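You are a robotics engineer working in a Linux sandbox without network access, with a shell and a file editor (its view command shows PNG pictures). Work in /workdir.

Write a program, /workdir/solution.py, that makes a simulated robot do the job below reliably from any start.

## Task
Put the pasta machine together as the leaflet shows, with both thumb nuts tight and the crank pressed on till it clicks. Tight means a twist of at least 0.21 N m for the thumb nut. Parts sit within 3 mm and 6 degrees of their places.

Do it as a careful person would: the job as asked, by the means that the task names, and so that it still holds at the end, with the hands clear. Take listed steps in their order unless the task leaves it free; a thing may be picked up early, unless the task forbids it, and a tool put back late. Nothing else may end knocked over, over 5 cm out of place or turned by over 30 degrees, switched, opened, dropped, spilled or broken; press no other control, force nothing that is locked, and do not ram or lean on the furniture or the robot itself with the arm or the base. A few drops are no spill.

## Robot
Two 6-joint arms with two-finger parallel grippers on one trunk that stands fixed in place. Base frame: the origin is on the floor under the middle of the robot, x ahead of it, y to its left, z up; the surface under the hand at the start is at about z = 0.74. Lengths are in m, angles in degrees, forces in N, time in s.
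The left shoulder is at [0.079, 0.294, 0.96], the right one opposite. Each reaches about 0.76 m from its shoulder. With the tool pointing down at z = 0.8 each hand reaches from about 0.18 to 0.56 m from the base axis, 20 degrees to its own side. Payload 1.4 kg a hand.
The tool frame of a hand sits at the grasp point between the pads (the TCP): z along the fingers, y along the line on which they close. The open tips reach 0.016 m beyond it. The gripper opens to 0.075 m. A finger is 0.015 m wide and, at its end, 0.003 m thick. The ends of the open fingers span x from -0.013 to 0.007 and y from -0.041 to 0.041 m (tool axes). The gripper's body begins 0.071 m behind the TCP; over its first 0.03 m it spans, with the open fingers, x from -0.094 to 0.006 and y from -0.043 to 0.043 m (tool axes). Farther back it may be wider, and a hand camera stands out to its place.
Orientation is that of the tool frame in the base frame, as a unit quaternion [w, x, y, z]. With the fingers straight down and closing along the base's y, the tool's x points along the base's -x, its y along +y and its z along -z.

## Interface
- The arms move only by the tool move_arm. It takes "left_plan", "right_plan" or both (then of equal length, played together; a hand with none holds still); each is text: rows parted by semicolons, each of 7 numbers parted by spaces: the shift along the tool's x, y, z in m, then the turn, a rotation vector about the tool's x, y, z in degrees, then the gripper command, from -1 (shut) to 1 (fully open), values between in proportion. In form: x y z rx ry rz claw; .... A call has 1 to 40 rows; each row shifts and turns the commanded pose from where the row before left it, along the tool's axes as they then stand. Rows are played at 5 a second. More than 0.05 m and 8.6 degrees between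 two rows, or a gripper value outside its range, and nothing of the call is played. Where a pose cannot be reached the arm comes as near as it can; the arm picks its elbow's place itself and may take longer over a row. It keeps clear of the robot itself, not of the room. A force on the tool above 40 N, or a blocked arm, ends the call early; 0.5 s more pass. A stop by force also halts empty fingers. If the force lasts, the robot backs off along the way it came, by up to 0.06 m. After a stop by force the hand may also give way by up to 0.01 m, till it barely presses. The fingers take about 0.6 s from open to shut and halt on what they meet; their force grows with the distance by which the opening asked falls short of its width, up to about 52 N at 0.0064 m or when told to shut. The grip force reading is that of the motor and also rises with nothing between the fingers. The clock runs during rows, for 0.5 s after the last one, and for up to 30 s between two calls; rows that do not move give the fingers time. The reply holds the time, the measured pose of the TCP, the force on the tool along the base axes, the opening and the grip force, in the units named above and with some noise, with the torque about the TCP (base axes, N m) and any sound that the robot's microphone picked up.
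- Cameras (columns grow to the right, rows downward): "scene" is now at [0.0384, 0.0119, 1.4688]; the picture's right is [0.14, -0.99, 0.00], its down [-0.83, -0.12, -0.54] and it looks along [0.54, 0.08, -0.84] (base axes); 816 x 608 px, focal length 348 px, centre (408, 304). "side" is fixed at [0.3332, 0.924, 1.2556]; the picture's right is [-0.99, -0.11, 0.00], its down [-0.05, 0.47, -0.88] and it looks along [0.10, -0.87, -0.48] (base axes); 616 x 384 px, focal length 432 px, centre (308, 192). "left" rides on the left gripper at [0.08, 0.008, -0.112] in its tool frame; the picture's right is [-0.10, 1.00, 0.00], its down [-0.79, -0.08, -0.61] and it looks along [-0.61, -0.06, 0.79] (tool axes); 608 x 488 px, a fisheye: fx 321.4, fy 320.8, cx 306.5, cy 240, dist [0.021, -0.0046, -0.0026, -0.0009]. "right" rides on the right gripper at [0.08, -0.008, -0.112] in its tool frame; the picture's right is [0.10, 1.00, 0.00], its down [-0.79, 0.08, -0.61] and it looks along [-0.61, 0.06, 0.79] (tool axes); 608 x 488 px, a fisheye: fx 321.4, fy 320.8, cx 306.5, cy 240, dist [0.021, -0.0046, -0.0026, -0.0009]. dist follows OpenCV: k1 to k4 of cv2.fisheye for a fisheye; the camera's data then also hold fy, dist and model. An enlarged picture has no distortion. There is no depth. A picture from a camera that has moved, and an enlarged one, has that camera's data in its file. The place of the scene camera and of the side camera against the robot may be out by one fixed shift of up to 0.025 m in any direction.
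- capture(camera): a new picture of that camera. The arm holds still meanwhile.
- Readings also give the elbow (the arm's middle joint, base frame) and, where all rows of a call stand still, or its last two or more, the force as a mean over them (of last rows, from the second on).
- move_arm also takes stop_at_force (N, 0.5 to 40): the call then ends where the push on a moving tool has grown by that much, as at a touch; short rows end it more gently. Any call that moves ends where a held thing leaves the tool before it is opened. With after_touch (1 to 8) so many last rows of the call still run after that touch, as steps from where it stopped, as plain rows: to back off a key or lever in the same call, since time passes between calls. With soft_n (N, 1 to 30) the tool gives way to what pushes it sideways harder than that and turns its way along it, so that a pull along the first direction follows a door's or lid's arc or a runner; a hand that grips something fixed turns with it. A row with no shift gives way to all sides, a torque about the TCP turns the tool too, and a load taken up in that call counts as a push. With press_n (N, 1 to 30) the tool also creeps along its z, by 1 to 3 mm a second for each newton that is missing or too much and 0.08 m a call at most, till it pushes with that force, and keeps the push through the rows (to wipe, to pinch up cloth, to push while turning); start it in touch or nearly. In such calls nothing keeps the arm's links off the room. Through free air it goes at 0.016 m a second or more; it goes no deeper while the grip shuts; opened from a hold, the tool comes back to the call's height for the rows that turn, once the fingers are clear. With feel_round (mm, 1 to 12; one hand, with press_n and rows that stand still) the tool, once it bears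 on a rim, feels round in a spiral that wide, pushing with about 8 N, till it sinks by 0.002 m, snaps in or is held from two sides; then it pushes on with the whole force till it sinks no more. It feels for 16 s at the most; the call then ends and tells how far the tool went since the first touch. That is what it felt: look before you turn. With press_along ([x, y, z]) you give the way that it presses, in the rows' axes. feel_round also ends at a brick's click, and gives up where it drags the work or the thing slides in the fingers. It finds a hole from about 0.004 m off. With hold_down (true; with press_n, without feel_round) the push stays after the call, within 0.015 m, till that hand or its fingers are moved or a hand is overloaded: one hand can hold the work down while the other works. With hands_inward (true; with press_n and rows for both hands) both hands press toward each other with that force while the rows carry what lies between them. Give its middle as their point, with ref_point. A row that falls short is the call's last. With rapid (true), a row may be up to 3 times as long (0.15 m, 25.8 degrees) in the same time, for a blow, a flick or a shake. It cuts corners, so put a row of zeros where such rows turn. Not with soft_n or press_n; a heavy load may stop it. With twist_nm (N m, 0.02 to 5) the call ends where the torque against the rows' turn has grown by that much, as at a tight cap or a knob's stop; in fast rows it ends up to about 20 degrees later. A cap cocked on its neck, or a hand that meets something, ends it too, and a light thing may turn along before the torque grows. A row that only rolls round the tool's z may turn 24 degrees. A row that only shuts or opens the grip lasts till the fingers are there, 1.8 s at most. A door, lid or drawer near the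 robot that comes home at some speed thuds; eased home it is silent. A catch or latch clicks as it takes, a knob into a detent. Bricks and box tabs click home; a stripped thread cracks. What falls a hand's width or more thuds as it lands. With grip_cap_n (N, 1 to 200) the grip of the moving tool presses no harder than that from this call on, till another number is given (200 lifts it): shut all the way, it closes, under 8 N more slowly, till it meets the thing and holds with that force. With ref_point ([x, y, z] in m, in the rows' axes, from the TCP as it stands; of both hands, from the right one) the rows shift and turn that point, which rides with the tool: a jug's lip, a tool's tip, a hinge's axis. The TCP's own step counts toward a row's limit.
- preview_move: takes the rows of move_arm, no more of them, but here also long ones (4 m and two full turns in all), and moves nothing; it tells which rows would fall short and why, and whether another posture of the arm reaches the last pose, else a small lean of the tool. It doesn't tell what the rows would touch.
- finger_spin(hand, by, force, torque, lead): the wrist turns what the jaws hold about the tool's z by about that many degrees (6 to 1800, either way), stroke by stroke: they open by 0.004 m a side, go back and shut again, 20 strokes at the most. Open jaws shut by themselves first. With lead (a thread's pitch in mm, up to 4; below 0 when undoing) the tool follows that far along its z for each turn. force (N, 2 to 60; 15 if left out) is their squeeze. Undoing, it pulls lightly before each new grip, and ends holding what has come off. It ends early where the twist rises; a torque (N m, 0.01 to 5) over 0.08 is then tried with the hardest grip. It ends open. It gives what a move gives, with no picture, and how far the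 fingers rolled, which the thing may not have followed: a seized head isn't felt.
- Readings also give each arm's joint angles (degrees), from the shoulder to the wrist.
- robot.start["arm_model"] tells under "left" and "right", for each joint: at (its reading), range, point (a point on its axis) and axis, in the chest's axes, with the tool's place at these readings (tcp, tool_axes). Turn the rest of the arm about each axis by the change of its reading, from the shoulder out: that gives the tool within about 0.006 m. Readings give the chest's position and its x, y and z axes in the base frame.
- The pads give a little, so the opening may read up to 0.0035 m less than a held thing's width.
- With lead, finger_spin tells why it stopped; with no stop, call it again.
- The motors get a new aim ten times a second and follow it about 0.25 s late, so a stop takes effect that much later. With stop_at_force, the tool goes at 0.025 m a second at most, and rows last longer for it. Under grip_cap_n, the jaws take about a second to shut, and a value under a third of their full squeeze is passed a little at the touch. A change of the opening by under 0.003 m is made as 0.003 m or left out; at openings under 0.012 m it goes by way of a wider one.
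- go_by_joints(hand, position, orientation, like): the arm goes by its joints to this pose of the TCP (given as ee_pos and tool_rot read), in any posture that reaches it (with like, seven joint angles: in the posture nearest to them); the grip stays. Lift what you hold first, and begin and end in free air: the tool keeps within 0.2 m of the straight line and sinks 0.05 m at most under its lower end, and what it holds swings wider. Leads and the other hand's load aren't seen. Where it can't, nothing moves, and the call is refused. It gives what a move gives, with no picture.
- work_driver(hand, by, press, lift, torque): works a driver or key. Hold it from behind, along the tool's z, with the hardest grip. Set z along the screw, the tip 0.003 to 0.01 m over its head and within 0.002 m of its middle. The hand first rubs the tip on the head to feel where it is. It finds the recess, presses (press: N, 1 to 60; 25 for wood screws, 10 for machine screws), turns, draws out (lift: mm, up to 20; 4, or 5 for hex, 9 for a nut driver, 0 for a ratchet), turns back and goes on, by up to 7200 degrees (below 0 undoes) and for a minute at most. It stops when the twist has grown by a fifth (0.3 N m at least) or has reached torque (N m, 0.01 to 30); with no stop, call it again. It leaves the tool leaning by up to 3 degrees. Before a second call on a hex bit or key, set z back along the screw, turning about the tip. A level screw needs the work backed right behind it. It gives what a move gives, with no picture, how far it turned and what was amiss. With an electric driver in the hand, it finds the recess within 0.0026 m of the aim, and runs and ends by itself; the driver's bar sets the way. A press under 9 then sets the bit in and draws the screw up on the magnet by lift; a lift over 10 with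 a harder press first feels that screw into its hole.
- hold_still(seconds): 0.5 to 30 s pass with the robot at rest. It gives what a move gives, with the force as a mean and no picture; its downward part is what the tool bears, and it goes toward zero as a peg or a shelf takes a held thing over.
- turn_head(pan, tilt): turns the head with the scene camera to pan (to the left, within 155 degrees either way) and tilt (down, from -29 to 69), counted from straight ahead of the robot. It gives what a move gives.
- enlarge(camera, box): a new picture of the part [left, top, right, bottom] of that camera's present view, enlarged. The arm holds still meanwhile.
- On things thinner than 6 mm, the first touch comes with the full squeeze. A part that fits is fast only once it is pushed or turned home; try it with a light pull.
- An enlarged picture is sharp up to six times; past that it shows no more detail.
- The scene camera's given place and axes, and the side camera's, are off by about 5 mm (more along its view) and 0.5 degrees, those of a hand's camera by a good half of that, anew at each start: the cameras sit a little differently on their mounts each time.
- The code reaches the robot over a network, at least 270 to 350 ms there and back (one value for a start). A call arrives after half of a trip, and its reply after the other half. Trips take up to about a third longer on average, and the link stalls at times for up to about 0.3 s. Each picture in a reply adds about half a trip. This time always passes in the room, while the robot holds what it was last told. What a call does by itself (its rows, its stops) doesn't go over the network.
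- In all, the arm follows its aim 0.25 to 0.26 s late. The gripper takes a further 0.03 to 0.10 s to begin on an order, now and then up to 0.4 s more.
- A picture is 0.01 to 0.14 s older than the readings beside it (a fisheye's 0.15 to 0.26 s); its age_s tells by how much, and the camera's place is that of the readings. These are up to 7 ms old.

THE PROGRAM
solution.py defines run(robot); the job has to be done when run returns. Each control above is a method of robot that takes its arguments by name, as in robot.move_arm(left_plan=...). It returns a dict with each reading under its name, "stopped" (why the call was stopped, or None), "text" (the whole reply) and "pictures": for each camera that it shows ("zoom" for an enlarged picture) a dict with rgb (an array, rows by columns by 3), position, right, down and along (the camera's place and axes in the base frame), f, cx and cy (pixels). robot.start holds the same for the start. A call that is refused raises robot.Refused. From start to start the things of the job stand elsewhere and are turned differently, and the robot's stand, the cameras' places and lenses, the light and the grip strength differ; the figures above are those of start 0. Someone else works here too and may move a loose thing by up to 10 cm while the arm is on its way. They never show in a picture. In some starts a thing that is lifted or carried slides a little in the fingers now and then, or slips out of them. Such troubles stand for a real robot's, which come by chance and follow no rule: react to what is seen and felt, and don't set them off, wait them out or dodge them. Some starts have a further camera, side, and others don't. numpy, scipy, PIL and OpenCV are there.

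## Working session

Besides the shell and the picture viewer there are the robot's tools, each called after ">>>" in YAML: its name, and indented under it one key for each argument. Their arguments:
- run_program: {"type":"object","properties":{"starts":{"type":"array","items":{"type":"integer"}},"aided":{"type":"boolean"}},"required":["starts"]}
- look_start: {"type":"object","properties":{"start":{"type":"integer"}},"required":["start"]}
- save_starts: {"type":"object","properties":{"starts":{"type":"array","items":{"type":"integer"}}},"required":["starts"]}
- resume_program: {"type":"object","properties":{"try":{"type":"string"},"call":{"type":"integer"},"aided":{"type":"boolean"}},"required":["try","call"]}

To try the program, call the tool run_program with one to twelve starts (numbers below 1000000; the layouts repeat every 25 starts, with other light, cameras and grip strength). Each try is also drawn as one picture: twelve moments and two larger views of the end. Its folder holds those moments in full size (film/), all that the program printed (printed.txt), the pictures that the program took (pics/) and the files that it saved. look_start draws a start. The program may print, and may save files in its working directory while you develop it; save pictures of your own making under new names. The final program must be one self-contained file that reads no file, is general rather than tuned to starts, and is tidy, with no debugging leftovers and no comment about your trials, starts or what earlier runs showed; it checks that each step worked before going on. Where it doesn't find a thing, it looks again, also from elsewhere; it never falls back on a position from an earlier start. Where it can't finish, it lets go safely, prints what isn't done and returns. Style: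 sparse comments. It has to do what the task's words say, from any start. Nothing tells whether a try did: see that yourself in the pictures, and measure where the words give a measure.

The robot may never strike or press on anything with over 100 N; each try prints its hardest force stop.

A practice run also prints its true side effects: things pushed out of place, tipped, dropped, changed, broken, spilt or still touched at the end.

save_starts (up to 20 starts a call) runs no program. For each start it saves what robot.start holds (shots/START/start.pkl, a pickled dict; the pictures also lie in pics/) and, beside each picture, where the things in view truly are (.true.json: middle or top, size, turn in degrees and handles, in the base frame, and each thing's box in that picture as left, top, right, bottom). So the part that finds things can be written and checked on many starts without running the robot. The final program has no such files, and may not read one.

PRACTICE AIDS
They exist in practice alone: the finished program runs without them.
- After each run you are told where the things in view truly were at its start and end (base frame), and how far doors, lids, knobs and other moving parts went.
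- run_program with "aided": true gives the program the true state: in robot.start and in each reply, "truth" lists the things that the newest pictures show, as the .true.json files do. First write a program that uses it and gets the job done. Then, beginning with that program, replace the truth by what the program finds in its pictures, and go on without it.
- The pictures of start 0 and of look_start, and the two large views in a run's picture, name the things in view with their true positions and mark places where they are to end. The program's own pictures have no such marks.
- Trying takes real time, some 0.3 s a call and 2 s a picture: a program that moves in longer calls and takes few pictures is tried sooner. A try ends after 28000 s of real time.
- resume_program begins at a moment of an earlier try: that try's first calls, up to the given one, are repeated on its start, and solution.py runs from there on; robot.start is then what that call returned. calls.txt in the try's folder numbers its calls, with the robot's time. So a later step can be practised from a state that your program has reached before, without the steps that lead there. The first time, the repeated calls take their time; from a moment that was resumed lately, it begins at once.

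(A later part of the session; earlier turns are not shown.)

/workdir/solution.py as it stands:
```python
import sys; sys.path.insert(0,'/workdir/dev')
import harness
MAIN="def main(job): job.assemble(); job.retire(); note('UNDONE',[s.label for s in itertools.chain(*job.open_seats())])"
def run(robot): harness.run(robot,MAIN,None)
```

```bash
cd /workdir; cat src/65_plan.py src/67_stand.py
```

```text
# ---------------------------------------------------------------- choosing grips

RELAY, STAND_OFF, LIFT = 8.0, 0.06, 0.035


def lean_of(tools):
    return np.degrees(np.arccos(np.clip(-tools[..., 2, 2], -1, 1)))


def reach_costs(arm, tools, away):
    """The cost of tool poses for an arm, which also has to back off from them along the tool and by away."""
    margins = arm.solve(tools)[1]
    for moved in (lambda T: T @ shift(-0.7 * STAND_OFF * Z), lambda T: shift(away) @ T):
        ok = margins > 2
        margins[ok] = np.minimum(margins[ok], arm.solve(moved(tools[ok]))[1])
    return np.where(margins > 2, 4 * (1 - ramp(margins, 2, 16)) ** 2, np.inf)


def room_costs(room, least):
    return np.where(room > least, 2.5 * (1 - ramp(room, least, least + 5 * MM)) ** 2, np.inf)


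class Options:
    """Ways to hold a part at one pose: tool poses, each with its grip's number and a cost."""

    def __init__(self, kind, M, turns, askew=False):
        self.grips, variants, extras = GRIPS[kind.name], [], []
        square = M @ turns[:, None] @ self.grips.tools @ shift(0.01 * Z)
        for tilt, yaw in itertools.product((0, -10, 10), (0, -12, 12, -24, 24)) if askew else [(0, 0)]:
            tools = square @ turn(X, tilt)
            tools[..., :3, :3] = turn(Z, yaw)[:3, :3] @ tools[..., :3, :3]
            variants.append(tools @ shift(-0.01 * Z))
            extras.append((tilt / 7) ** 2 + (yaw / 10) ** 2)
        tools = np.array(variants)
        variant, turned, index = np.indices(tools.shape[:3])
        costs = self.grips.costs[index] + (lean_of(tools) / 40) ** 2 + np.array(extras)[variant]
        keep = lean_of(tools) < 63
        self.tools, self.index, self.costs, self.parts = tools[keep], index[keep], costs[keep], (M @ turns)[turned[keep]]

    @property
    def widths(self):
        return self.grips.widths[self.index]

    def add(self, costs):
        self.costs = self.costs + costs
        return self.only(np.isfinite(self.costs))

    def only(self, keep):
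        self.tools, self.index, self.costs, self.parts = (a[keep] for a in (self.tools, self.index, self.costs, self.parts))
        return self

    def over(self, floor, shape):
        """Raises the fingers clear of a floor, and keeps the ways in which both still bite on the part."""
        points = extremes(self.tools, self.widths + TAKE_GAP)
        heights = points[..., 2] - floor(points)
        rise = np.maximum(2.5 * MM - heights[:, :8].min(1), 0)
        self.tools[:, 2, 3] += rise
        pads = np.array([(0, side, z * MM, 1) for side in SIDES for z in (13.5, 10, 6)])[None].repeat(len(rise), 0)
        pads[..., 1] *= self.widths[:, None] / 2 - 3 * MM
        pads = pads @ (np.linalg.inv(self.parts) @ self.tools).transpose(0, 2, 1)
        bite = shape.distance(pads[..., :3].reshape(-1, 3)).reshape(-1, 2, 3).min(2).max(1) < 0.3 * MM
        costs = (rise / (2.5 * MM)) ** 2 + room_costs(heights[:, 8:].min(1), 6 * MM)
        return self.add(np.where(bite & (rise < 6 * MM), costs, np.inf))

    def moved(self, M):
        other = copy.copy(self)
        other.tools, other.parts = M @ self.tools, M @ self.parts
        return other

    def rate(self, arms, away):
        self.rated = np.array([self.costs + reach_costs(arm, self.tools, away) for arm in arms])
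        self.holds = np.full((len(arms), len(self.grips.costs)), np.inf)
        for hold, rated in zip(self.holds, self.rated):
            np.minimum.at(hold, self.index, rated)
        return self

    def best(self, hold):
        return int(np.argmin(np.where(self.index == hold[1], self.rated[hold[0]], np.inf)))


def table_options(scene, arms, kind, M, without, askew=False):
    """Ways to take a part that lies at M, or to lay it there."""
    options = Options(kind, M, kind.turns, askew).over(scene.floor, kind.shape)
    options.only(np.any([arm.solve(options.tools)[1] > 2 for arm in arms], 0))
    points = scene.points(apply(M, kind.shape.middle), without)
    for away, back, extra, least in ((0, 0, 0, 1.5), (0, STAND_OFF, 1, 4), (0, 0.6 * STAND_OFF, 0, 3), (LIFT, 0, 0, 1.5)):
        tools, wide = shift(away * Z) @ options.tools @ shift(-back * Z), np.minimum(options.widths + TAKE_GAP + extra, FULL_GAP)
        options.add(room_costs(clearance(tools, options.widths, wide, points), least * MM) / (1 + 2 * bool(away or back)))
    return options.add(scene.shunned(options.tools)).rate(arms, LIFT * Z)


def points_round(bodies, place):
    """Points on bodies that are given in the frame's axes."""
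    return gather([(shape, shift(TABLE_Z * Z) @ M) for shape, M in bodies], place + TABLE_Z * Z, 0.075, 0.27) - TABLE_Z * Z


def seat_options(seat, bodies):
    """Ways to hold a part in its seat among the bodies that are there already, all in the frame's axes."""
    options = Options(seat.kind, seat.pose, seat.turns).over(lambda points: 0, seat.kind.shape)
    options.only(np.abs(options.tools[:, 2, 1]) < 0.55)
    if seat.kind.name == "nut":
        options.add((lean_of(options.tools) / 20) ** 2)
    points = points_round(bodies, seat.pose[:3, 3])
    for away, back in ((0, 0), (seat.entry + 0.014, 0), (0.5 * seat.entry, 0), (0, 0.02), (0, 0.04)):
        tools = shift(away * seat.way) @ options.tools @ shift(-back * Z)
        room = clearance(tools, options.widths, options.widths + FREE_GAP * (not away), points)
        options.add(room_costs(room, 0.5 * MM) / (1 + 5 * bool(away or back)))
    return options


class Pokes:
    """Tool poses, in the frame's axes, at which the shut finger tips push on a point (mm) with some force."""

    def __init__(self, points, force, bodies):
        self.force, way, self.tools = force, unit(force), np.zeros((0, 4, 4))
        turns = np.array([swing(Z, way) @ turn(Z, side) @ turn(Y, lean) @ turn(Z, roll) for lean in range(0, 46, 15)
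                          for side in range(0, 360, 30 if lean else 360) for roll in range(0, 360, 30)])
        tips = TIP + np.clip(4 * way @ turns[:, :3, :3], -1, 1) * (6.5 * MM, 3 * MM, 0)
        for point in np.array(points) * MM:
            tools = shift(point) @ turns @ np.array([shift(-tip) for tip in tips])
            around = points_round(bodies, point)
            room = clearance(shift(-8 * MM * way) @ tools, 0, 0, around)
            free = (room > 6 * MM) & (extremes(tools, 0)[..., 2].min(1) > 0.02)
            self.tools = np.vstack([self.tools, tools[free]])

    def costs(self, arm, frames, step=1):
        """The cost of each tool pose at each pose of the frame; the soft joints must not give too far."""
        tools = frames[:, None] @ self.tools[::step]
        costs = reach_costs(arm, tools, np.zeros(3))
        reached = np.isfinite(costs)
        q = arm.solve(tools[reached])[0]
        give = arm.deflection(q, (frames[:, :3, :3] @ self.force)[np.nonzero(reached)[0]], TIP)
        travel = np.linalg.norm((arm.forward(q + give) - arm.forward(q))[:, :3, 3], axis=1)
        strain = np.maximum(np.abs(give).max(1, initial=0) / 14, travel / 0.095)
        wrists = np.min([STAND[0].distance(M[:, :3, 3]) for M in arm.chain(q)[3:5]], 0)
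        costs[reached] += 3 * strain ** 3 + 9 * (arm.margin(q + give) < 1) + room_costs(wrists, 0.06)
        return costs


class Depots:
    """Places to lay a part down on its way, to change the grip or the hand."""

    def __init__(self, scene, arms, part, avoid=()):
        kind, poses, holds, room = part.kind, [], [], scene.bare_room(part, avoid)
        grid = np.stack(np.meshgrid(*map(np.arange, scene.region.min(0), scene.region.max(0), [0.012] * 2)), -1).reshape(-1, 2)
        grid = grid[room(grid) > 0.016]
        for R in kind.attitudes(15):
            M = lying(kind, R, np.zeros(2), lambda points: -kind.lift)
            options = Options(kind, M, kind.turns).over(lambda points: 0, kind.shape).add(unsteady(kind, R))
            rooms = np.minimum(room(grid[:, None] + apply(M, kind.shape.skin(10 * MM))[:, :2]).min(1), 0.03)
            for _ in range(16 if len(options.costs) else 0):
                if rooms.max(initial=0) < 6 * MM:
                    break
                xy = grid[rooms.argmax()]
                place = shift(*xy, scene.floor(xy))
                poses.append(place @ M)
                holds.append(options.moved(place).rate(arms, LIFT * Z).holds + 0.01 / rooms.max())
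                rooms[np.linalg.norm(grid - xy, axis=1) < 0.065] = 0
        self.scene, self.arms, self.part, self.checked = scene, arms, part, {}
        for other, M in scene.cradles:
            for N in (M, M @ turn(Z, 180)) if other.shape.girth == kind.shape.girth and not overlaps(
                    kind.shape, M, scene.bodies(part)) else ():
                self.checked[len(poses)] = table_options(scene, arms, kind, N, part)
                holds.append(self.checked[len(poses)].holds)
                poses.append(N)
        self.poses, self.holds = poses, np.reshape(holds, (len(poses), len(arms), len(GRIPS[kind.name].costs)))

    def check(self, i):
        """Rates a place anew, with regard to the things round it."""
        options = self.checked[i] = table_options(self.scene, self.arms, self.part.kind, self.poses[i], self.part)
        self.holds[i] = np.maximum(self.holds[i], options.holds + unsteady(self.part.kind, self.poses[i]))

    def spread(self, holds):
        """The costs of holds after each further lay-down."""
        stages = [holds]
        for _ in range(3 if self.poses else 0):
            stages.append(((stages[-1] + self.holds).min((1, 2))[:, None, None] + self.holds).min(0) + RELAY)
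        return np.array(stages)


def unsteady(kind, R):
    """What a way to lie costs because the part may roll off or topple."""
    if kind.round and angle(R[:3, :3] @ kind.axis, Z) % 179 > 1:
        return 12
    return 1.5 * (kind.name == "block" and R[2, 2] > 0.9)


Leg = namedtuple("Leg", "cost hold depot")


def first_leg(scene, arms, part, start, goal):
    """The cheapest way from the holds at the start to those at the goal: its first hold, and where that ends."""
    direct = start + goal
    if direct.min() < RELAY + 3:
        return Leg(direct.min(), np.unravel_index(direct.argmin(), direct.shape), None)
    depots = Depots(scene, arms, part)
    while True:
        stages = depots.spread(goal)
        totals = stages + start
        count, *hold = np.unravel_index(totals.argmin(), totals.shape)
        chain, held = [], tuple(hold)
        for stage in stages[:count][::-1] if np.isfinite(totals.min()) else ():
            onward = depots.holds + stage
            chain.append(int(np.argmin(onward.min((1, 2)) + depots.holds[:, held[0], held[1]])))
            held = np.unravel_index(onward[chain[-1]].argmin(), stage.shape)
        unchecked = set(chain) - set(depots.checked)
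        if not unchecked:
            return Leg(totals.min(), tuple(hold), depots.checked[chain[0]] if chain else None)
        for i in unchecked:
            depots.check(i)


def leg_aside(scene, arms, part, start, goal, avoid):
    """The cheapest way to lay a part down away from some places, if possible so that it can go on to its goal."""
    depots = Depots(scene, arms, part, avoid)
    while depots.poses:
        onward = np.minimum((depots.holds + depots.spread(goal).min(0)).min((1, 2)), 40)
        totals = depots.holds + start + onward[:, None, None]
        i, *hold = np.unravel_index(totals.argmin(), totals.shape)
        if i in depots.checked or not np.isfinite(totals.min()):
            return Leg(totals.min(), tuple(hold), depots.checked.get(i))
        depots.check(i)
    return Leg(np.inf, None, None)
# ---------------------------------------------------------------- where the frame should stand

def rated_steps():
    """The leaflet's steps, each seat with the ways to hold its part when all parts before it are in."""
    steps, bodies = leaflet_steps(), [(FRAME, UPRIGHT)]
    for step in steps:
        for seat in step:
            seat.options = seat_options(seat, bodies + [(s.kind.shape, s.pose) for s in step if s is not seat])
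        bodies += [(seat.kind.shape, seat.pose) for seat in step]
    return steps


MACHINE = [(FRAME, UPRIGHT), *((seat.kind.shape, seat.pose) for step in leaflet_steps() for seat in step)]
PRESSES = Pokes([(124.3, SLOTS[1], LOW_AXLE)], -32 * X, MACHINE)
BRACES = Pokes([(x, y, 156) for x in PLATES for y in SLOTS], -22 * Z, MACHINE)


def pressing_costs(arms, frames):
    """For each pose of the frame and each arm, the cost of pressing the crank on while the other arm holds it down."""
    presses = np.array([PRESSES.costs(arm, frames, len(PRESSES.tools) // 70).min(1) for arm in arms])
    braces = np.array([BRACES.costs(arm, frames, len(BRACES.tools) // 40).min(1) for arm in arms])
    return np.minimum(presses, 60) + np.minimum(braces[::-1], 10)


def takings(scene, arms, part):
    return table_options(scene, arms, part.kind, part.pose, part, not part.kind.round)


def standing_costs(scene, arms, seats, poses):
    """How well each pose of the frame suits the seats that are still empty."""
    total, parts = pressing_costs(arms, poses).min(0), scene.loose()
    bare = copy.copy(scene)
    bare.frame = None
    for part in parts:
        local = np.einsum("nji,nj->ni", poses[:, :3, :3], part.middle - poses[:, :3, 3])
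        tall = Box((-57, 87), (-78, 85), (-9, 170), RED).distance(local)
        total += 12 * (1 - ramp(tall, 0.04, 0.11)) ** 2
    for seat in seats:
        part, options = next((p for p in parts if p.kind is seat.kind), None), seat.options
        supply = np.full((len(arms), len(options.grips.costs)), RELAY + (15 if seat.kind.round else 3))
        if part:
            parts.remove(part)
            supply = np.minimum(supply, takings(bare, arms, part).holds)
        best = np.full(len(poses), 100.0)
        for arm, offered in zip(arms, supply):
            costs = options.costs + offered[options.index]
            order = np.argsort(costs)
            unlike = np.unique(np.round(options.tools[order, :3, 0:3:2] * 4).reshape(-1, 6), axis=0, return_index=True)[1]
            few = order[np.sort(unlike)[:36]]
            tools = poses[:, None] @ shift(seat.way * seat.entry) @ options.tools[few]
            best = np.minimum(best, (costs[few] + reach_costs(arm, tools, 0.02 * Z)).min(1))
        total += best
    return total


class Slides:
    """A grid of poses for the frame on the table, and the cheapest way to slide it to each."""

    STEP, TURN, SIZE, HOME = 15 * MM, 15, (27, 17, 24), (20, 8, 0)
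    HOLDS = np.array([G for x in PLATES for G, _, _ in grips_at((x, MID_Y, 113), X, 12, (0, -22, 22), {0: 0}, both=True)])

    def __init__(self, scene, arms):
        self.scene, self.arms = scene, arms
        cells = np.indices(self.SIZE).reshape(3, -1).T
        self.poses, n = self.pose_at(cells), len(cells)
        self.home = np.ravel_multi_index(self.HOME, self.SIZE)
        self.obstacles = self.outlines()
        self.room = self.room_at(self.poses)
        free = np.flatnonzero(self.room > min(6 * MM, self.room[self.home] - 2 * MM))
        tight = 4 * (1 - ramp(self.room, 0, 0.022)) ** 2
        links = []
        fitted = points_round([(part.kind.shape, part.seat) for part in scene.fitted()], 0.11 * Z)
        for layer, (arm, G) in enumerate(itertools.product(arms, self.HOLDS), 1):
            costs = np.full(n, np.inf)
            if clearance(G[None], 0.012, 0.034, fitted)[0] > MM:
                costs[free] = reach_costs(arm, self.poses[free] @ G, LIFT * Z) / 8 + tight[free] + lean_of(G) / 300
            held = np.flatnonzero(np.isfinite(costs))
            links += [(held, layer * n + held, np.full(len(held), 2.0)), (layer * n + held, held, np.full(len(held), 0.01))]
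            for move in np.vstack([np.eye(3), -np.eye(3)]).astype(int):
                onward = np.ravel_multi_index((cells[held] + move).T, self.SIZE, mode=("clip", "clip", "wrap"))
                ok = np.isfinite(costs[onward]) & (onward != held)
                links.append((layer * n + held[ok], layer * n + onward[ok], (0.06 + costs[onward[ok]]) * (1 + abs(move[2]))))
        sources, targets, costs = map(np.concatenate, zip(*links))
        graph = coo_matrix((costs, (sources, targets)), shape=[(layer + 1) * n] * 2).tocsr()
        costs, self.before = csgraph.dijkstra(graph, indices=self.home, return_predecessors=True)
        self.costs, self.coarse = costs[:n], np.all((cells - self.HOME)[:, :2] % 2 == 0, axis=1)

    def pose_at(self, cells):
        steps = cells - np.array(self.HOME)
        poses = spin(2, steps[:, 2] * self.TURN) @ pose(self.scene.frame)
        poses[:, :3, 3] = self.scene.frame[:3, 3] + steps[:, :2] * self.STEP @ self.scene.bench[:3, :2].T
        return poses

    def outlines(self):
        scene, bench = self.scene, self.scene.bench
        near = min(apply(inv(bench) @ M, SHAPES["mat"].corners)[:, 0].min() for M in scene.mats) - 0.04
        edge = apply(bench, np.linspace((near, -1, 0), (near, 1, 0), 200))
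        things = gather([*scene.fixtures, *(part.body for part in scene.loose())], scene.frame[:3, 3], 0, 0.55, scene.cloth)
        points = np.vstack([edge, things[things[:, 2] < TABLE_Z + 0.17],
                            *(apply(M, SHAPES["mat"].skin(10 * MM)) for M in scene.mats)])[:, :2]
        return points[np.unique(np.round(points / 0.008), axis=0, return_index=True)[1]]

    def room_at(self, poses):
        points = self.obstacles[np.all(np.abs(self.obstacles - poses[:, :2, 3].mean(0)) < 0.42, axis=1)]
        room = []
        for M in np.array_split(np.float32(poses), len(poses) // 200 + 1):
            x, y = (M[:, :2, :2].transpose(0, 2, 1) @ (np.float32(points.T) - M[:, :2, 3:])).transpose(1, 0, 2)
            room.append(np.maximum(np.abs(x) - FRAME.hi[0], np.abs(y) - FRAME.hi[1]).min(1))
        return np.concatenate(room)

    def best(self, seats):
        cells = np.flatnonzero(np.isfinite(self.costs) & self.coarse)
        costs = standing_costs(self.scene, self.arms, seats, self.poses[cells]) + 0.6 * self.costs[cells]
        costs += 6 * (1 - ramp(self.room[cells], 0, 0.03))
        costs -= 4 * (cells == self.home)
        note("stand", costs[cells == self.home], costs.min(), self.costs[cells[costs.argmin()]], self.poses[cells[costs.argmin()]][:2, 3], heading(self.poses[cells[costs.argmin()]][:3, 0]))  #dev
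        return cells[costs.argmin()]

    def legs(self, cell):
        """The way to a cell as pulls, each with an arm, its hold on the frame, and the frame's poses."""
        nodes, n = [cell], len(self.poses)
        while nodes[-1] != self.home:
            nodes.append(self.before[nodes[-1]])
        for layer, group in itertools.groupby(nodes[::-1], lambda node: node // n):
            if layer:
                arm, hold = divmod(layer - 1, len(self.HOLDS))
                yield self.arms[arm], self.HOLDS[hold], self.poses[np.array(list(group)) % n]
```

```bash
cd /workdir; cat src/50_scene.py; cat dev/harness.py; cat dev/build.py
```

```text
# ---------------------------------------------------------------- what is where

PARTS = {"guard": 1, "grooved roller": 2, "feed table": 1, "keeper": 2, "drive roller": 1, "smooth roller": 1,
         "block": 4, "gear": 4, "crank": 1, "nut": 2}
FRAME, STAND = SHAPES["frame"], (SHAPES["stand"], np.eye(4))


class Part:
    """A part at a pose; once it is fitted, seat is its pose in the frame."""

    def __init__(self, kind, M, merit=1.0):
        self.kind, self.pose, self.merit, self.seat = kind, M, merit, None

    @property
    def body(self):
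        return self.kind.shape, self.pose

    @property
    def middle(self):
        return apply(self.pose, self.kind.shape.middle)


def circle(centre, radius):
    return centre[:2] + radius * spin(2, np.arange(0, 360, 15))[:, :2, 0]


def within(ring, points):
    """Whether points lie in a convex polygon that runs anticlockwise."""
    inward = (np.roll(ring, -1, 0) - ring) @ [[0, 1], [-1, 0]]
    return np.all(points[..., :2] @ inward.T > (ring * inward).sum(1), axis=-1)


def levelled(M):
    return pose(turn(Z, heading(M[:3, 0])), (*M[:2, 3], TABLE_Z))


def stitch(link, points, zoom=4):
    """One sharp picture from the head of all that lies between some points, made of enlarged tiles."""
    picture = link.picture("scene")
    size, pixels = np.array(picture["rgb"].shape[1::-1]), View(picture).pixels(points)
    low, high = np.maximum(pixels.min(0), 0).astype(int), np.minimum(pixels.max(0), size).astype(int)
    image = cv2.resize(picture["rgb"][low[1]:high[1], low[0]:high[0]], None, fx=zoom, fy=zoom)
    whole = {"rgb": image, "f": zoom * picture["f"], "cx": zoom * (picture["cx"] - low[0]),
             "cy": zoom * (picture["cy"] - low[1]), **{k: picture[k] for k in ("position", "right", "down", "along")}}
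    base, cuts = image.copy(), [np.linspace(a, b, int(np.ceil((b - a) * 3.6 / n)) + 1) for a, b, n in zip(low, high, size)]
    for (left, right), (top, bottom) in itertools.product(*(zip(c, c[1:]) for c in cuts)):
        tile = link.picture("scene", np.clip([left - 1, top - 1, right + 1, bottom + 1], 0, np.tile(size, 2)))
        k = whole["f"] / tile["f"]
        A = np.c_[k * np.eye(2), [whole[c] - 0.5 - k * (tile[c] - 0.5) for c in ("cx", "cy")]]
        under = cv2.warpAffine(base, A, tile["rgb"].shape[1::-1], flags=cv2.WARP_INVERSE_MAP, borderMode=cv2.BORDER_REPLICATE)
        gain = np.median(((under[::4, ::4] + 1.0) / (tile["rgb"][::4, ::4] + 1.0)).reshape(-1, 3), 0)
        cv2.warpAffine(np.uint8(np.clip(tile["rgb"] * gain, 0, 255)), A, image.shape[1::-1], image,
                       cv2.INTER_LINEAR, cv2.BORDER_TRANSPARENT)
    return whole


class Scene:
    def __init__(self):
        self.frame, self.eye, self.white, self.bench, self.region = [None] * 5
        self.mats, self.fixtures, self.parts, self.phantoms, self.failures = [], [STAND], [], [], []
        self.cloth, self.bare, self.cradles = np.zeros((0, 3)), None, []

    def floor(self, xy, inset=0.0):
        xy = np.asarray(xy)[..., :2]
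        on = [np.all(np.abs((xy - M[:2, 3]) @ M[:2, :2]) < SHAPES["mat"].hi[:2] - inset, axis=-1) for M in self.mats]
        return np.where(np.any(on, axis=0), MAT_Z, TABLE_Z)

    def settled(self, kind, M, eye):
        """A pose moved along the line of sight until the part rests on what lies under it."""
        skin, ray = apply(M, kind.shape.skin()), apply(M, kind.shape.middle) - eye
        height = (skin[:, 2] - self.floor(skin, 4 * MM)).min()
        height -= kind.lift * (height > kind.lift / 2)
        return shift(ray * 0.75 * height / -ray[2]) @ M if -7 * MM < height < 4 * MM else M

    def set_frame(self, F):
        self.frame = levelled(F)
        for part in self.fitted():
            part.pose = self.frame @ part.seat

    def fitted(self):
        return [part for part in self.parts if part.seat is not None]

    def machine(self, F, without=None):
        """The frame with the parts that sit squarely in it as one shape, and the other fitted parts as bodies."""
        parts = [part for part in self.fitted() if part is not without]
        square = [part for part in parts if part.kind.name not in ("gear", "nut", "crank")]
        solids = [Moved(solid, part.seat[:3, 3]) for part in square for solid in part.kind.shape.solids]
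        return Shape(FRAME.solids + solids), [(part.kind.shape, F @ part.seat) for part in parts if part not in square]

    def loose(self, kind=None):
        return [part for part in self.parts if part.seat is None and kind in (None, part.kind)]

    def bodies(self, *without):
        frame = [] if self.frame is None else [(FRAME, self.frame)]
        return [*frame, *self.fixtures, *(part.body for part in self.parts if part not in without)]

    def points(self, centre, *without, near=0.075, far=0.32):
        """Points on everything round a place: dense near it, sparse farther off."""
        return gather(self.bodies(*without), centre, near, far, self.cloth)

    def shunned(self, tools):
        """The cost of tool poses for being like ones that have failed."""
        costs = np.zeros(len(tools))
        for T in self.failures:
            apart = np.linalg.norm((tools - T)[:, :3] * [1, 1, 1, 25], axis=(1, 2))
            costs += 4 * (1 - ramp(apart, 0.2, 0.9))
        return costs

    def find_bench(self, picture):
        """Finds the frame, the leaflet and the mats in a picture from the head."""
        view = View(picture)
        centre = view.on_plane(view.centre, MAT_Z)[0, :2]
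        view.white = self.white = mat_colour(view, centre, [STAND])
        frames = search(view, KINDS["frame"], 1, circle(centre, 0.6), lambda xy: TABLE_Z, [STAND], 2)
        if not frames or frames[0][0] < 0.25:
            return False
        self.frame, self.fixtures = levelled(frames[0][1]), [STAND]
        leaflets = search(view, KINDS["leaflet"], 1, circle(2 * centre, 0.7), lambda xy: TABLE_Z, self.bodies(), 2)
        self.fixtures += [(SHAPES["leaflet"], M) for merit, M in leaflets[:1] if merit > 0.4]
        mats = find_mats(view, self.frame[:2, 3], self.bodies())
        self.mats = sorted((M for _, M in mats), key=lambda M: heading(M[:3, 3]))
        self.bench = turn(Z, heading(self.mats[1][:3, 3] - self.mats[0][:3, 3]) - 90)
        self.region = self.outline((0.06, 0.15), 0.15)
        return min(score for score, _ in mats) > 0.55

    def outline(self, before, beyond):
        """The rectangle round both mats, widened on its near and right sides and on the other two."""
        corners = np.vstack([apply(inv(self.bench) @ M, SHAPES["mat"].corners) for M in self.mats])[:, :2]
        (x0, y0), (x1, y1) = corners.min(0) - before, corners.max(0) + beyond
        return np.array([(x0, y0), (x1, y0), (x1, y1), (x0, y1)]) @ self.bench[:2, :2].T

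    def level(self, view):
        """Sets the head camera right by the frame, which stands flat on the table."""
        found = refine(view, FRAME, self.frame, (15, 15, 15, 1, 1, 2), self.fixtures, 0.02, 4 * MM).pose
        self.frame = levelled(found)
        self.eye = self.frame @ inv(found) @ view.pose
        right = view.placed(self.eye)

        def carried(shape, M, blur):
            M = pose(M, right.on_plane(view.pixels(M[:3, 3]), TABLE_Z)[0])
            return fit(right, shape, M, (4, 4, 0.3, 0.2, 0.2, 1), [STAND, (FRAME, self.frame)], blur).pose

        self.mats = [levelled(carried(SHAPES["mat"], M, 3 * MM)) for M in self.mats]
        self.fixtures[1:] = [(shape, carried(shape, M, 5 * MM)) for shape, M in self.fixtures[1:]]

    def read(self, view, arms):
        """Finds the frame and the loose parts anew in a sharp picture from the head."""
        if self.eye is None:
            self.level(view)
        view, before, self.parts = view.placed(self.eye), self.loose(), self.fitted()
        self.sight_frame(view)
        for name, count in PARTS.items():
            count -= sum(part.kind.name == name for part in self.parts)
            self.collect(view, KINDS[name], count, self.region, arms, [p.pose for p in before if p.kind.name == name])
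        self.map_table(view, arms)
        self.cradles = self.cradles or [(part.kind, part.pose) for part in self.parts if part.kind.lift]
        show_survey(self, view)  #dev

    def sight_frame(self, view):
        machine, others = self.machine(self.frame)
        found = refine(view, machine, self.frame, (20, 20, 0.5, 0.2, 0.2, 8), self.fixtures + others, 0.03, 4 * MM)
        if found.support < 0.35:
            frames = search(view, KINDS["frame"], 1, self.region, lambda xy: TABLE_Z, self.fixtures, 1)
            found = found._replace(pose=frames[0][1]) if frames and frames[0][0] > 0.2 else found
        self.set_frame(found.pose)

    def collect(self, view, kind, count, region, others, hints=(), least=0.17):
        if count <= 0:
            return []
        found = search(view, kind, count, region, self.floor, [*self.bodies(), *others], hints=hints)
        parts = [Part(kind, M, merit) for merit, M in found if merit > least]
        parts = [part for part in parts if part.merit > 0.45 or not any(
            kind is other and norm(part.middle - place) < 0.012 for other, place in self.phantoms)][:count]
        self.parts += parts
        return parts

    def map_table(self, view, arms):
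        """Notes where the cloth lies, and where the table is bare and level."""
        grain, small = 2 * MM, view.halved(2)
        points, colours, seen = plan_view(small, self.region.mean(0), 0.7, grain, self.bodies() + arms)
        inside = [within(ring, points) for ring in (self.outline((0, 0.35), 0.3), self.outline((-0.005, 0.04), 0.04))]
        logs = np.log(colours / view.white + 0.1)
        blue = (seen & inside[0] & (logs[..., 2] - logs[..., 0] > 0.4))[::4, ::4]
        self.cloth = np.vstack([points[::4, ::4][blue] + height * Z for height in (0.005, 0.025)])
        busy = np.abs(cv2.GaussianBlur(logs, (0, 0), 0.8) - cv2.GaussianBlur(logs, (0, 0), 4)).max(2) > 0.13
        step = cv2.morphologyEx(np.float32(self.floor(points)), cv2.MORPH_GRADIENT, np.ones((3, 3))) > MM
        self.bare = (seen & inside[1] & ~busy & ~step, points[0, 0, :2], grain)

    def bare_room(self, without, avoid):
        """A function that tells how far points lie inside the bare stretches of the table."""
        bare, origin, grain = self.bare

        def cells(xy):
            return tuple(np.clip((xy[..., :2] - origin) / grain + 0.5, 0, len(bare) - 1).astype(int).T[::-1])

        bare = np.uint8(bare)
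        bare[cells(gather([body for body in self.bodies(without) if body is not STAND], self.frame[:3, 3], 0, 1))] = 0
        margin = apply(self.frame, Box((-150, 150), (-115, 115), (0, 1), RED).skin(3 * MM))
        bare[cells(margin)] = 0
        for place in avoid:
            cv2.circle(bare, [int(v) for v in cells(place)[::-1]], int(0.12 / grain), 0, -1)
        room = cv2.distanceTransform(bare, cv2.DIST_L2, 5) * grain
        return lambda xy: room[cells(xy)].T


def gather(bodies, centre, near, far, extra=np.zeros((0, 3))):
    found = [extra[np.linalg.norm(extra - centre, axis=1) < far]]
    for shape, M in bodies:
        distance = shape.bound.distance(apply(inv(M), [centre]))[0]
        for spacing, low, high in ((3 * MM, 0, near), (10 * MM, near, far)):
            if distance < high:
                points = apply(M, shape.skin(spacing * (1 + (shape.size > 0.4))))
                distances = np.linalg.norm(points - centre, axis=1)
                found.append(points[(distances >= low) & (distances < high) & (points[:, 2] > TABLE_Z + MM)])
    return np.vstack(found)
import os; os.environ.setdefault('OPENBLAS_NUM_THREADS','1'); os.environ.setdefault('OMP_NUM_THREADS','1')
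import lib, traceback, resource
from lib import *
cv2.setNumThreads(1)
S=dict(n=0,t=0,k=0); T0=time.time()
def fmt(x):
    if isinstance(x,(float,np.floating)): return f'{x:.4g}' if abs(x)<.1 else f'{x:.2f}'
    if isinstance(x,np.ndarray): return '['+' '.join(f'{v:.2f}' if isinstance(v,(float,np.floating)) else str(v) for v in x.ravel())+']'
    if isinstance(x,(tuple,list)): return '('+' '.join(map(fmt,x))+')'
    return str(x)
def note(*a): LOG.write(f"{S['n']} "+' '.join(map(fmt,a))+'\n'); LOG.flush()
def show(name,view,items,others=(),*a):
    note('SEE',name,*a); k=min(1.5,800/max(view.image.shape))
    cv2.imwrite(f"see/{S['n']:04d}_{name}.jpg",draw(view,items,k,others,.75)[...,::-1])
    pickle.dump(dict(pose=view.pose,white=view.white,items=items,others=list(others),pic=S.get('pic')),open(f"see/{S['n']:04d}_{name}.pkl",'wb'))
def show_survey(sc,v):
    note('SURVEY',sc.frame[:2,3]*1e3,heading(sc.frame[:3,0]),*[f'{p.kind.name[:4]}{p.merit:.2f}' for p in sc.loose()])
    im=draw(v,[p.body for p in sc.parts]+[(FRAME,sc.frame)],.75,sc.fixtures,.75); cv2.imwrite(f"see/{S['n']:04d}_survey.jpg",im[...,::-1])
def mark(job,label='',**k):
    note('MARK',label,f"t={S['t']:.0f} real={time.time()-T0:.0f} cpu={time.process_time():.0f}"); pickle.dump((job,k),open(f"ck/{S['n']}.pkl",'wb'))
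def track(a):
    with open('track.pkl','ab') as f: pickle.dump(dict(n=S['n'],t=S['t'],name=a.name,cmd=a.command.copy(),read=a.read.copy(),q=a.q,pose=a.pose,sag=a.sag.copy(),w=np.r_[a.value('ft_force'),a.value('ft_torque')],gap=a.opening,grip=float(a.value('finger_force'))),f)
lib.track=track
lib.note,lib.show,lib.show_survey,lib.mark=note,show,show_survey,mark
class Counting:
    def __init__(s,rb): s.rb=rb; s.start=rb.start; s.Refused=rb.Refused
    def __getattr__(s,name):
        f=getattr(s.rb,name)
        def g(**k):
            S['n']+=1
            try: r=f(**k)
            except s.rb.Refused as e: note('REFUSED',name,e); raise
            S['t']=r.get('time',S['t']); S['r']=r
            if r.get('pictures') and name in('capture','enlarge'):
                p=dict(list(r['pictures'].values())[0]); p['rgb']=cv2.imencode('.png',p['rgb'],[cv2.IMWRITE_PNG_COMPRESSION,1])[1]; pickle.dump(p,open(f"raw/{S['n']}.pkl",'wb')); S['pic']=S['n']
            RAW.write(f"{S['n']} {name} { {a:(b if not isinstance(b,str) else b.count(';')+1) for a,b in k.items()} } | "+' '.join(f'{a}={r[a]}' for a in r if a not in KNOWN and r[a] is not None)+'\n'); RAW.flush()
            return r
        return g
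KNOWN={'text','pictures','arm_model','truth','chest position','chest axes','head pan, tilt'}|{f'{h}_{k}' for h in('left','right') for k in('ee_pos','tool_rot','ft_force','ft_torque','finger_gap','finger_force','joint angles','elbow')}
def run(robot,main,resume):
    global LOG,RAW
    for d in('see','ck','raw'): os.makedirs(d,exist_ok=True)
    LOG=open('log.txt','w'); RAW=open('raw.txt','w'); rb=Counting(robot); copyreg.pickle(Counting,lambda c:(int,(0,))); extra={}
    if resume:
        S['n']=int(resume[1]); job,extra=load(f'/workdir/runs/{resume[0]}/ck/{resume[1]}.pkl'); job.link.robot=rb; job.__class__=getattr(lib,'Job',lib.Handler)
    else: job=getattr(lib,'Job',lib.Handler)(rb)
    g=dict(vars(lib)); g.update(extra); g['S']=S; exec(main,g)
    try: g['main'](job)
    except Exception: note(traceback.format_exc()); print(traceback.format_exc()[-700:])
    (note if os.path.exists(f"ck/{S['n']}.pkl") else mark)(*(() if os.path.exists(f"ck/{S['n']}.pkl") else (job,)),'end'); note('mem',resource.getrusage(resource.RUSAGE_SELF).ru_maxrss//1024)
import glob,sys,re
def source():
    s='\n\n'.join(open(f).read().rstrip('\n')+'\n' for f in sorted(glob.glob('/workdir/src/*.py')))
    return ''.join(l for l in s.splitlines(True) if not l.rstrip().endswith('#dev'))
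if __name__=='__main__':
    if len(sys.argv)>1:   # dev build: python3 dev/build.py "main expr or file" [resume try] [call]
        main=open(sys.argv[1]).read() if sys.argv[1].endswith('.py') else 'def main(job): '+sys.argv[1]
        res=tuple(sys.argv[2:4]) or None
        open('/workdir/solution.py','w').write(f"import sys; sys.path.insert(0,'/workdir/dev')\nimport harness\nMAIN={main!r}\ndef run(robot): harness.run(robot,MAIN,{res!r})\n")
    else: open('/workdir/solution.py','w').write(source())
```

```bash
cd /workdir; cat src/20_vision.py | sed -n 95,290p; grep -n "^def \|^class " src/25_search.py
```

```text
        ok = np.all((pixels > margin) & (pixels < np.array(self.image.shape[1::-1]) - 1 - margin), axis=-1)
        return ok & (np.linalg.norm((pixels - self.centre) / self.focal, axis=-1) < (9 if self.dist is None else 1.03))

    def colours(self, pixels):
        maps = pixels.reshape(len(pixels), -1, 2).astype(np.float32)
        found = cv2.remap(self.image, maps, None, cv2.INTER_LINEAR, borderMode=cv2.BORDER_REPLICATE)
        return found.reshape(*pixels.shape[:-1], 3)

    def like(self, material):
        if material not in self.cache:
            self.cache[material] = likeness(self.image / self.white, material, self.glare)
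        return self.cache[material]

    def ridges(self):
        """How much of an edge there is near each pixel, for eight directions of its normal."""
        if "ridges" not in self.cache:
            gx, gy = (cv2.Sobel(self.image, cv2.CV_32F, a, 1 - a, scale=0.25) for a in (1, 0))
            xx, yy, xy = ((a * b).sum(2) for a, b in ((gx, gx), (gy, gy), (gx, gy)))
            layers = []
            for phi in np.arange(8) * np.pi / 4:
                lead = np.maximum((xx - yy) * np.float32(np.cos(phi)) + xy * np.float32(2 * np.sin(phi)), 0)
                layer = (lead / (xx + yy + 1e-3)) ** 2 * lead / (lead + np.float32((4 * self.noise) ** 2))
                layers.append((layer + cv2.dilate(layer, np.ones((3, 3), np.uint8))) / 2)
            self.cache["ridges"] = np.array(layers)
        return self.cache["ridges"]


def trace(bodies, eye, rays):
    """What rays meet first among bodies, each given as (shape, pose)."""
    depth, normal = np.full(len(rays), np.inf), np.zeros_like(rays)
    material, owner = np.full(len(rays), OTHER), np.full(len(rays), -1)
    for index, (shape, M) in enumerate(bodies):
        t, n, m = shape.cast(apply(inv(M), eye), rays @ M[:3, :3])
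        nearer = t < depth
        depth[nearer], normal[nearer], material[nearer], owner[nearer] = t[nearer], n[nearer], m[nearer], index
    return depth, normal, material, owner


Outline = namedtuple("Outline", "points pixels normals materials weights")


def outline(view, shape, M, others=(), step=5):
    """The visible edges of a shape at pose M, with the material on either side of each."""
    eye, scale = view.pose[:3, 3], view.scale(apply(M, shape.middle))
    points, tangents = shape.edges(apply(inv(M), eye), np.clip(step / scale, shape.size / 70, shape.size / 12))
    seen = apply(M, points)
    pixels = view.pixels(seen)
    along = view.pixels(apply(M, points + 1e-4 * tangents)) - pixels
    length = np.linalg.norm(along, axis=1) / (1e-4 * scale)
    keep = view.shows(pixels) & (length > 0.2)
    points, pixels, distance = points[keep], pixels[keep], np.linalg.norm(seen[keep] - eye, axis=1)
    normals = unit(along[keep] @ [[0, 1], [-1, 0]])
    reach = normals * ((0.6 * MM + shape.size / 300) * view.focal[0] / distance)[:, None]
    found = trace([(shape, M), *others], eye, view.rays(np.vstack([pixels - reach, pixels + reach])))
    depth, normal, material, owner = (a.reshape(2, len(points), *a.shape[1:]) for a in found)
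    behind = np.minimum(depth - distance, 1)
    own = (owner == 0) & (np.abs(behind) < 7 * MM)
    contrast = material[0] != material[1]
    crease = (np.abs((normal[0] * normal[1]).sum(1)) < 0.8) | (np.abs(behind[0] - behind[1]) > 7 * MM)
    weights = np.minimum(length[keep], 1) * np.where(contrast, 1, np.where(material[0] == BLACK, 0.15 + 0.25 * view.glare, 0.5))
    keep = own.any(0) & (own | (behind > -2 * MM)).all(0) & (contrast | crease)
    return Outline(points[keep], pixels[keep], normals[keep], material.T[keep], weights[keep])


# ---------------------------------------------------------------- fitting shapes to pictures

def peaks(profiles):
    a, b, c = profiles[:, :-2], profiles[:, 1:-1], profiles[:, 2:]
    peak = (b > a) & (b >= c)
    return peak, np.where(peak, 0.5 * (a - c) / np.minimum(a - 2 * b + c, -1e-6), 0)


def sides(line):
    """For each telling material, the outline points that border it, and on which side it lies."""
    for material in COLOURED:
        sign = np.diff((line.materials == material).astype(int), axis=1)[:, 0]
        rows = np.flatnonzero(sign * (line.materials.min(1) == material))
        if len(rows):
            yield material, rows, sign[rows]


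def edge_candidates(view, line, reach):
    """Offsets along each outline point's normal at which an edge lies, and how well each suits."""
    steps = np.arange(-reach - 3, reach + 4)
    pixels = line.pixels[:, None] + steps[None, :, None] * line.normals[:, None]
    aside = 1.5 * (line.normals @ [[0, -1], [1, 0]])[:, None]
    left, middle, right = (view.colours(pixels + k * aside) for k in (-1, 0, 1))
    colours = (left + middle + right) / 3
    slope = np.linalg.norm(colours[:, 3:-1] - colours[:, 1:-3], axis=2)
    across = np.linalg.norm(right - left, axis=2)[:, 3:-3] / 1.5
    peak, offsets = peaks(slope)
    power = slope[:, 1:-1] ** 2
    faintest = 3 * view.noise * np.clip(colours[:, 3:-3].mean(2) / 90, 0.45, 1)
    suits = peak * power / (power + faintest ** 2) * (power / (power + across ** 2 + 1e-6)) ** 2
    for material, rows, sign in sides(line):
        like = likeness(colours[rows] / view.white, material)
        rise = sign[:, None] * (like[:, 4:] + like[:, 3:-1] - like[:, 1:-3] - like[:, :-4]) / 2
        peak, finer = peaks(rise)
        rise = rise[:, 1:-1]
        untinted = 0.7 if view.glare and material in SHINY else 0.35
        plain, tinted = suits[rows] * np.clip(untinted + 0.9 * rise, 0.1, 1), 0.7 * peak * np.maximum(rise, 0) ** 2
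        tinted *= cv2.dilate(plain, np.ones((1, 5), np.uint8)) < 0.6
        suits[rows], offsets[rows] = np.maximum(plain, tinted), np.where(tinted > plain, finer, offsets[rows])
    return steps[3:-3] + offsets, suits


def nudged(M, middle, step):
    centre, R = apply(M, middle), expm(step[3:])
    return pose(R, centre + step[:3] - R @ centre) @ M


Fit = namedtuple("Fit", "pose support evidence information")


def fit(view, shape, M, spread, others=(), blur=2 * MM, finest=0.2 * MM, anchor=None):
    """Draws a shape onto the picture's edges; spread (3 x mm, 3 x degrees) says how far it may lie from anchor."""
    anchor = M if anchor is None else anchor
    prior = np.diag((np.array(spread) * ([MM] * 3 + [np.pi / 180] * 3)) ** -2.0)
    scale = view.scale(apply(M, shape.middle))
    finest = max(finest, shape.roughness, 0.9 / scale)
    stages = np.geomspace(max(blur, finest), finest, 2 + int(1.5 * np.log2(max(blur / finest, 1))))
    for width in stages:
        level = max(0, int(np.log2(width * scale / 1.2)))
        small, sigma = view.halved(level), width * scale / 2 ** level
        line = outline(small, shape, M, others)
        if len(line.points) < 8:
            return Fit(M, 0.0, 0.0, prior * 0)
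        offsets, suits = edge_candidates(small, line, int(3 * sigma) + 2)
        J = np.stack([((small.pixels(apply(nudged(M, shape.middle, 1e-5 * e), line.points)) - line.pixels)
                       * line.normals).sum(1) / 1e-5 for e in np.eye(6)], 1)
        away = np.r_[apply(M, shape.middle) - apply(anchor, shape.middle), logm(M @ inv(anchor))]
        step = np.zeros(6)
        for _ in range(6):
            shares = suits * np.exp(-0.5 * ((offsets - (J @ step)[:, None]) / sigma) ** 2)
            total = shares.sum(1)
            weights = 0.3 * line.weights * total / (total + 0.15) / sigma ** 2
            information = J.T @ (J * weights[:, None])
            aims = (shares * offsets).sum(1) / (total + 1e-9)
            step = np.linalg.solve(information + prior, J.T @ (weights * aims) - prior @ away)
        M = nudged(M, shape.middle, step)
    support = float(np.average(shares.max(1), weights=line.weights))
    return Fit(M, support, (support - 0.25) * np.sqrt(line.weights.sum()), information)


def slide(view, shape, M, reach, others=(), grain=None):
    """The best place for a shape within reach of M, by shifts in the picture alone, and its score."""
    centre = apply(M, shape.middle)
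    small = view.halved(int(round(np.log2((grain or min(shape.size / 45, shape.girth / 12)) * view.scale(centre)))))
    line = outline(small, shape, M, others, step=2.5)
    if len(line.points) < 8:
        return M, 0.0
    n = int(reach * small.scale(centre)) + 1
    moves = np.mgrid[-n:n + 1, -n:n + 1].reshape(2, -1).T
    moves = moves[np.hypot(*moves.T) <= n]
    height, width = small.image.shape[:2]

    def under(layer, pixels, first=0):
        x, y = np.round(pixels).astype(np.int32).T
        index = (first * height + y) * width + x
        return layer.take(index[None] + (moves[:, 1] * width + moves[:, 0])[:, None], mode="clip")

    bins = np.round(np.arctan2(line.normals[:, 1], line.normals[:, 0]) * 8 / np.pi).astype(np.int32) % 8
    suits = under(small.ridges(), line.pixels, bins)
    for material, rows, sign in sides(line):
        inward = 1.4 * sign[:, None] * line.normals[rows]
        rise = np.subtract(*(under(small.like(material), line.pixels[rows] + k * inward) for k in (1, -1)))
        suits[:, rows] = np.maximum(suits[:, rows] * np.clip(0.35 + 0.9 * rise, 0.1, 1), 0.8 * rise)
    scores = suits @ line.weights / line.weights.sum()
    ray = small.rays(small.pixels(centre) + moves[scores.argmax()])[0]
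    eye = view.pose[:3, 3]
    return shift(eye + ray * norm(centre - eye) - centre) @ M, float(scores.max())


def refine(view, shape, M, spread, others=(), reach=8 * MM, blur=1.5 * MM, enough=0.0):
    """Fits a shape from where it is expected and from nearby; until the support is enough, from more starts."""
    random, scale = np.random.default_rng(1), np.array(spread) * ([MM] * 3 + [np.pi / 180] * 3)

    def worth(found):
        away = np.r_[apply(found.pose, shape.middle) - apply(M, shape.middle), logm(found.pose @ inv(M))]
        return found.evidence - 0.03 * min(norm(away / scale), 7) ** 2

    starts = (M, slide(view, shape, M, reach, others)[0])
    best = max((fit(view, shape, start, spread, others, blur, anchor=M) for start in starts), key=worth)
    for i in range(36):
        if best.support >= enough:
            break
        start = nudged((M, best.pose)[i % 2], shape.middle, scale * random.normal(size=6))
        start = slide(view, shape, start, reach, others)[0]
        best = max(best, fit(view, shape, start, spread, others, 2 * blur, anchor=M), key=worth)
    return best
3:def covered(view, bodies, margin=0):
13:def seeds(view, kind, region, known, count):
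36:def lying(kind, R, xy, floor):
42:def lying_at(view, kind, R, pixel, floor):
47:def agreement(view, shape, M, others):
68:def merit_of(view, shape, found, others):
72:def overlaps(shape, M, bodies):
77:def identify(view, kind, pixel, floor, others, tilt=8, slanted=False):
100:def mistaken(view, kind, merit, M, floor, others):
106:def search(view, kind, count, region, floor, known, tilt=8, hints=()):
134:def plan_view(view, centre, half, grain, hidden):
143:def mat_colour(view, centre, hidden):
152:def find_mats(view, centre, hidden):
```

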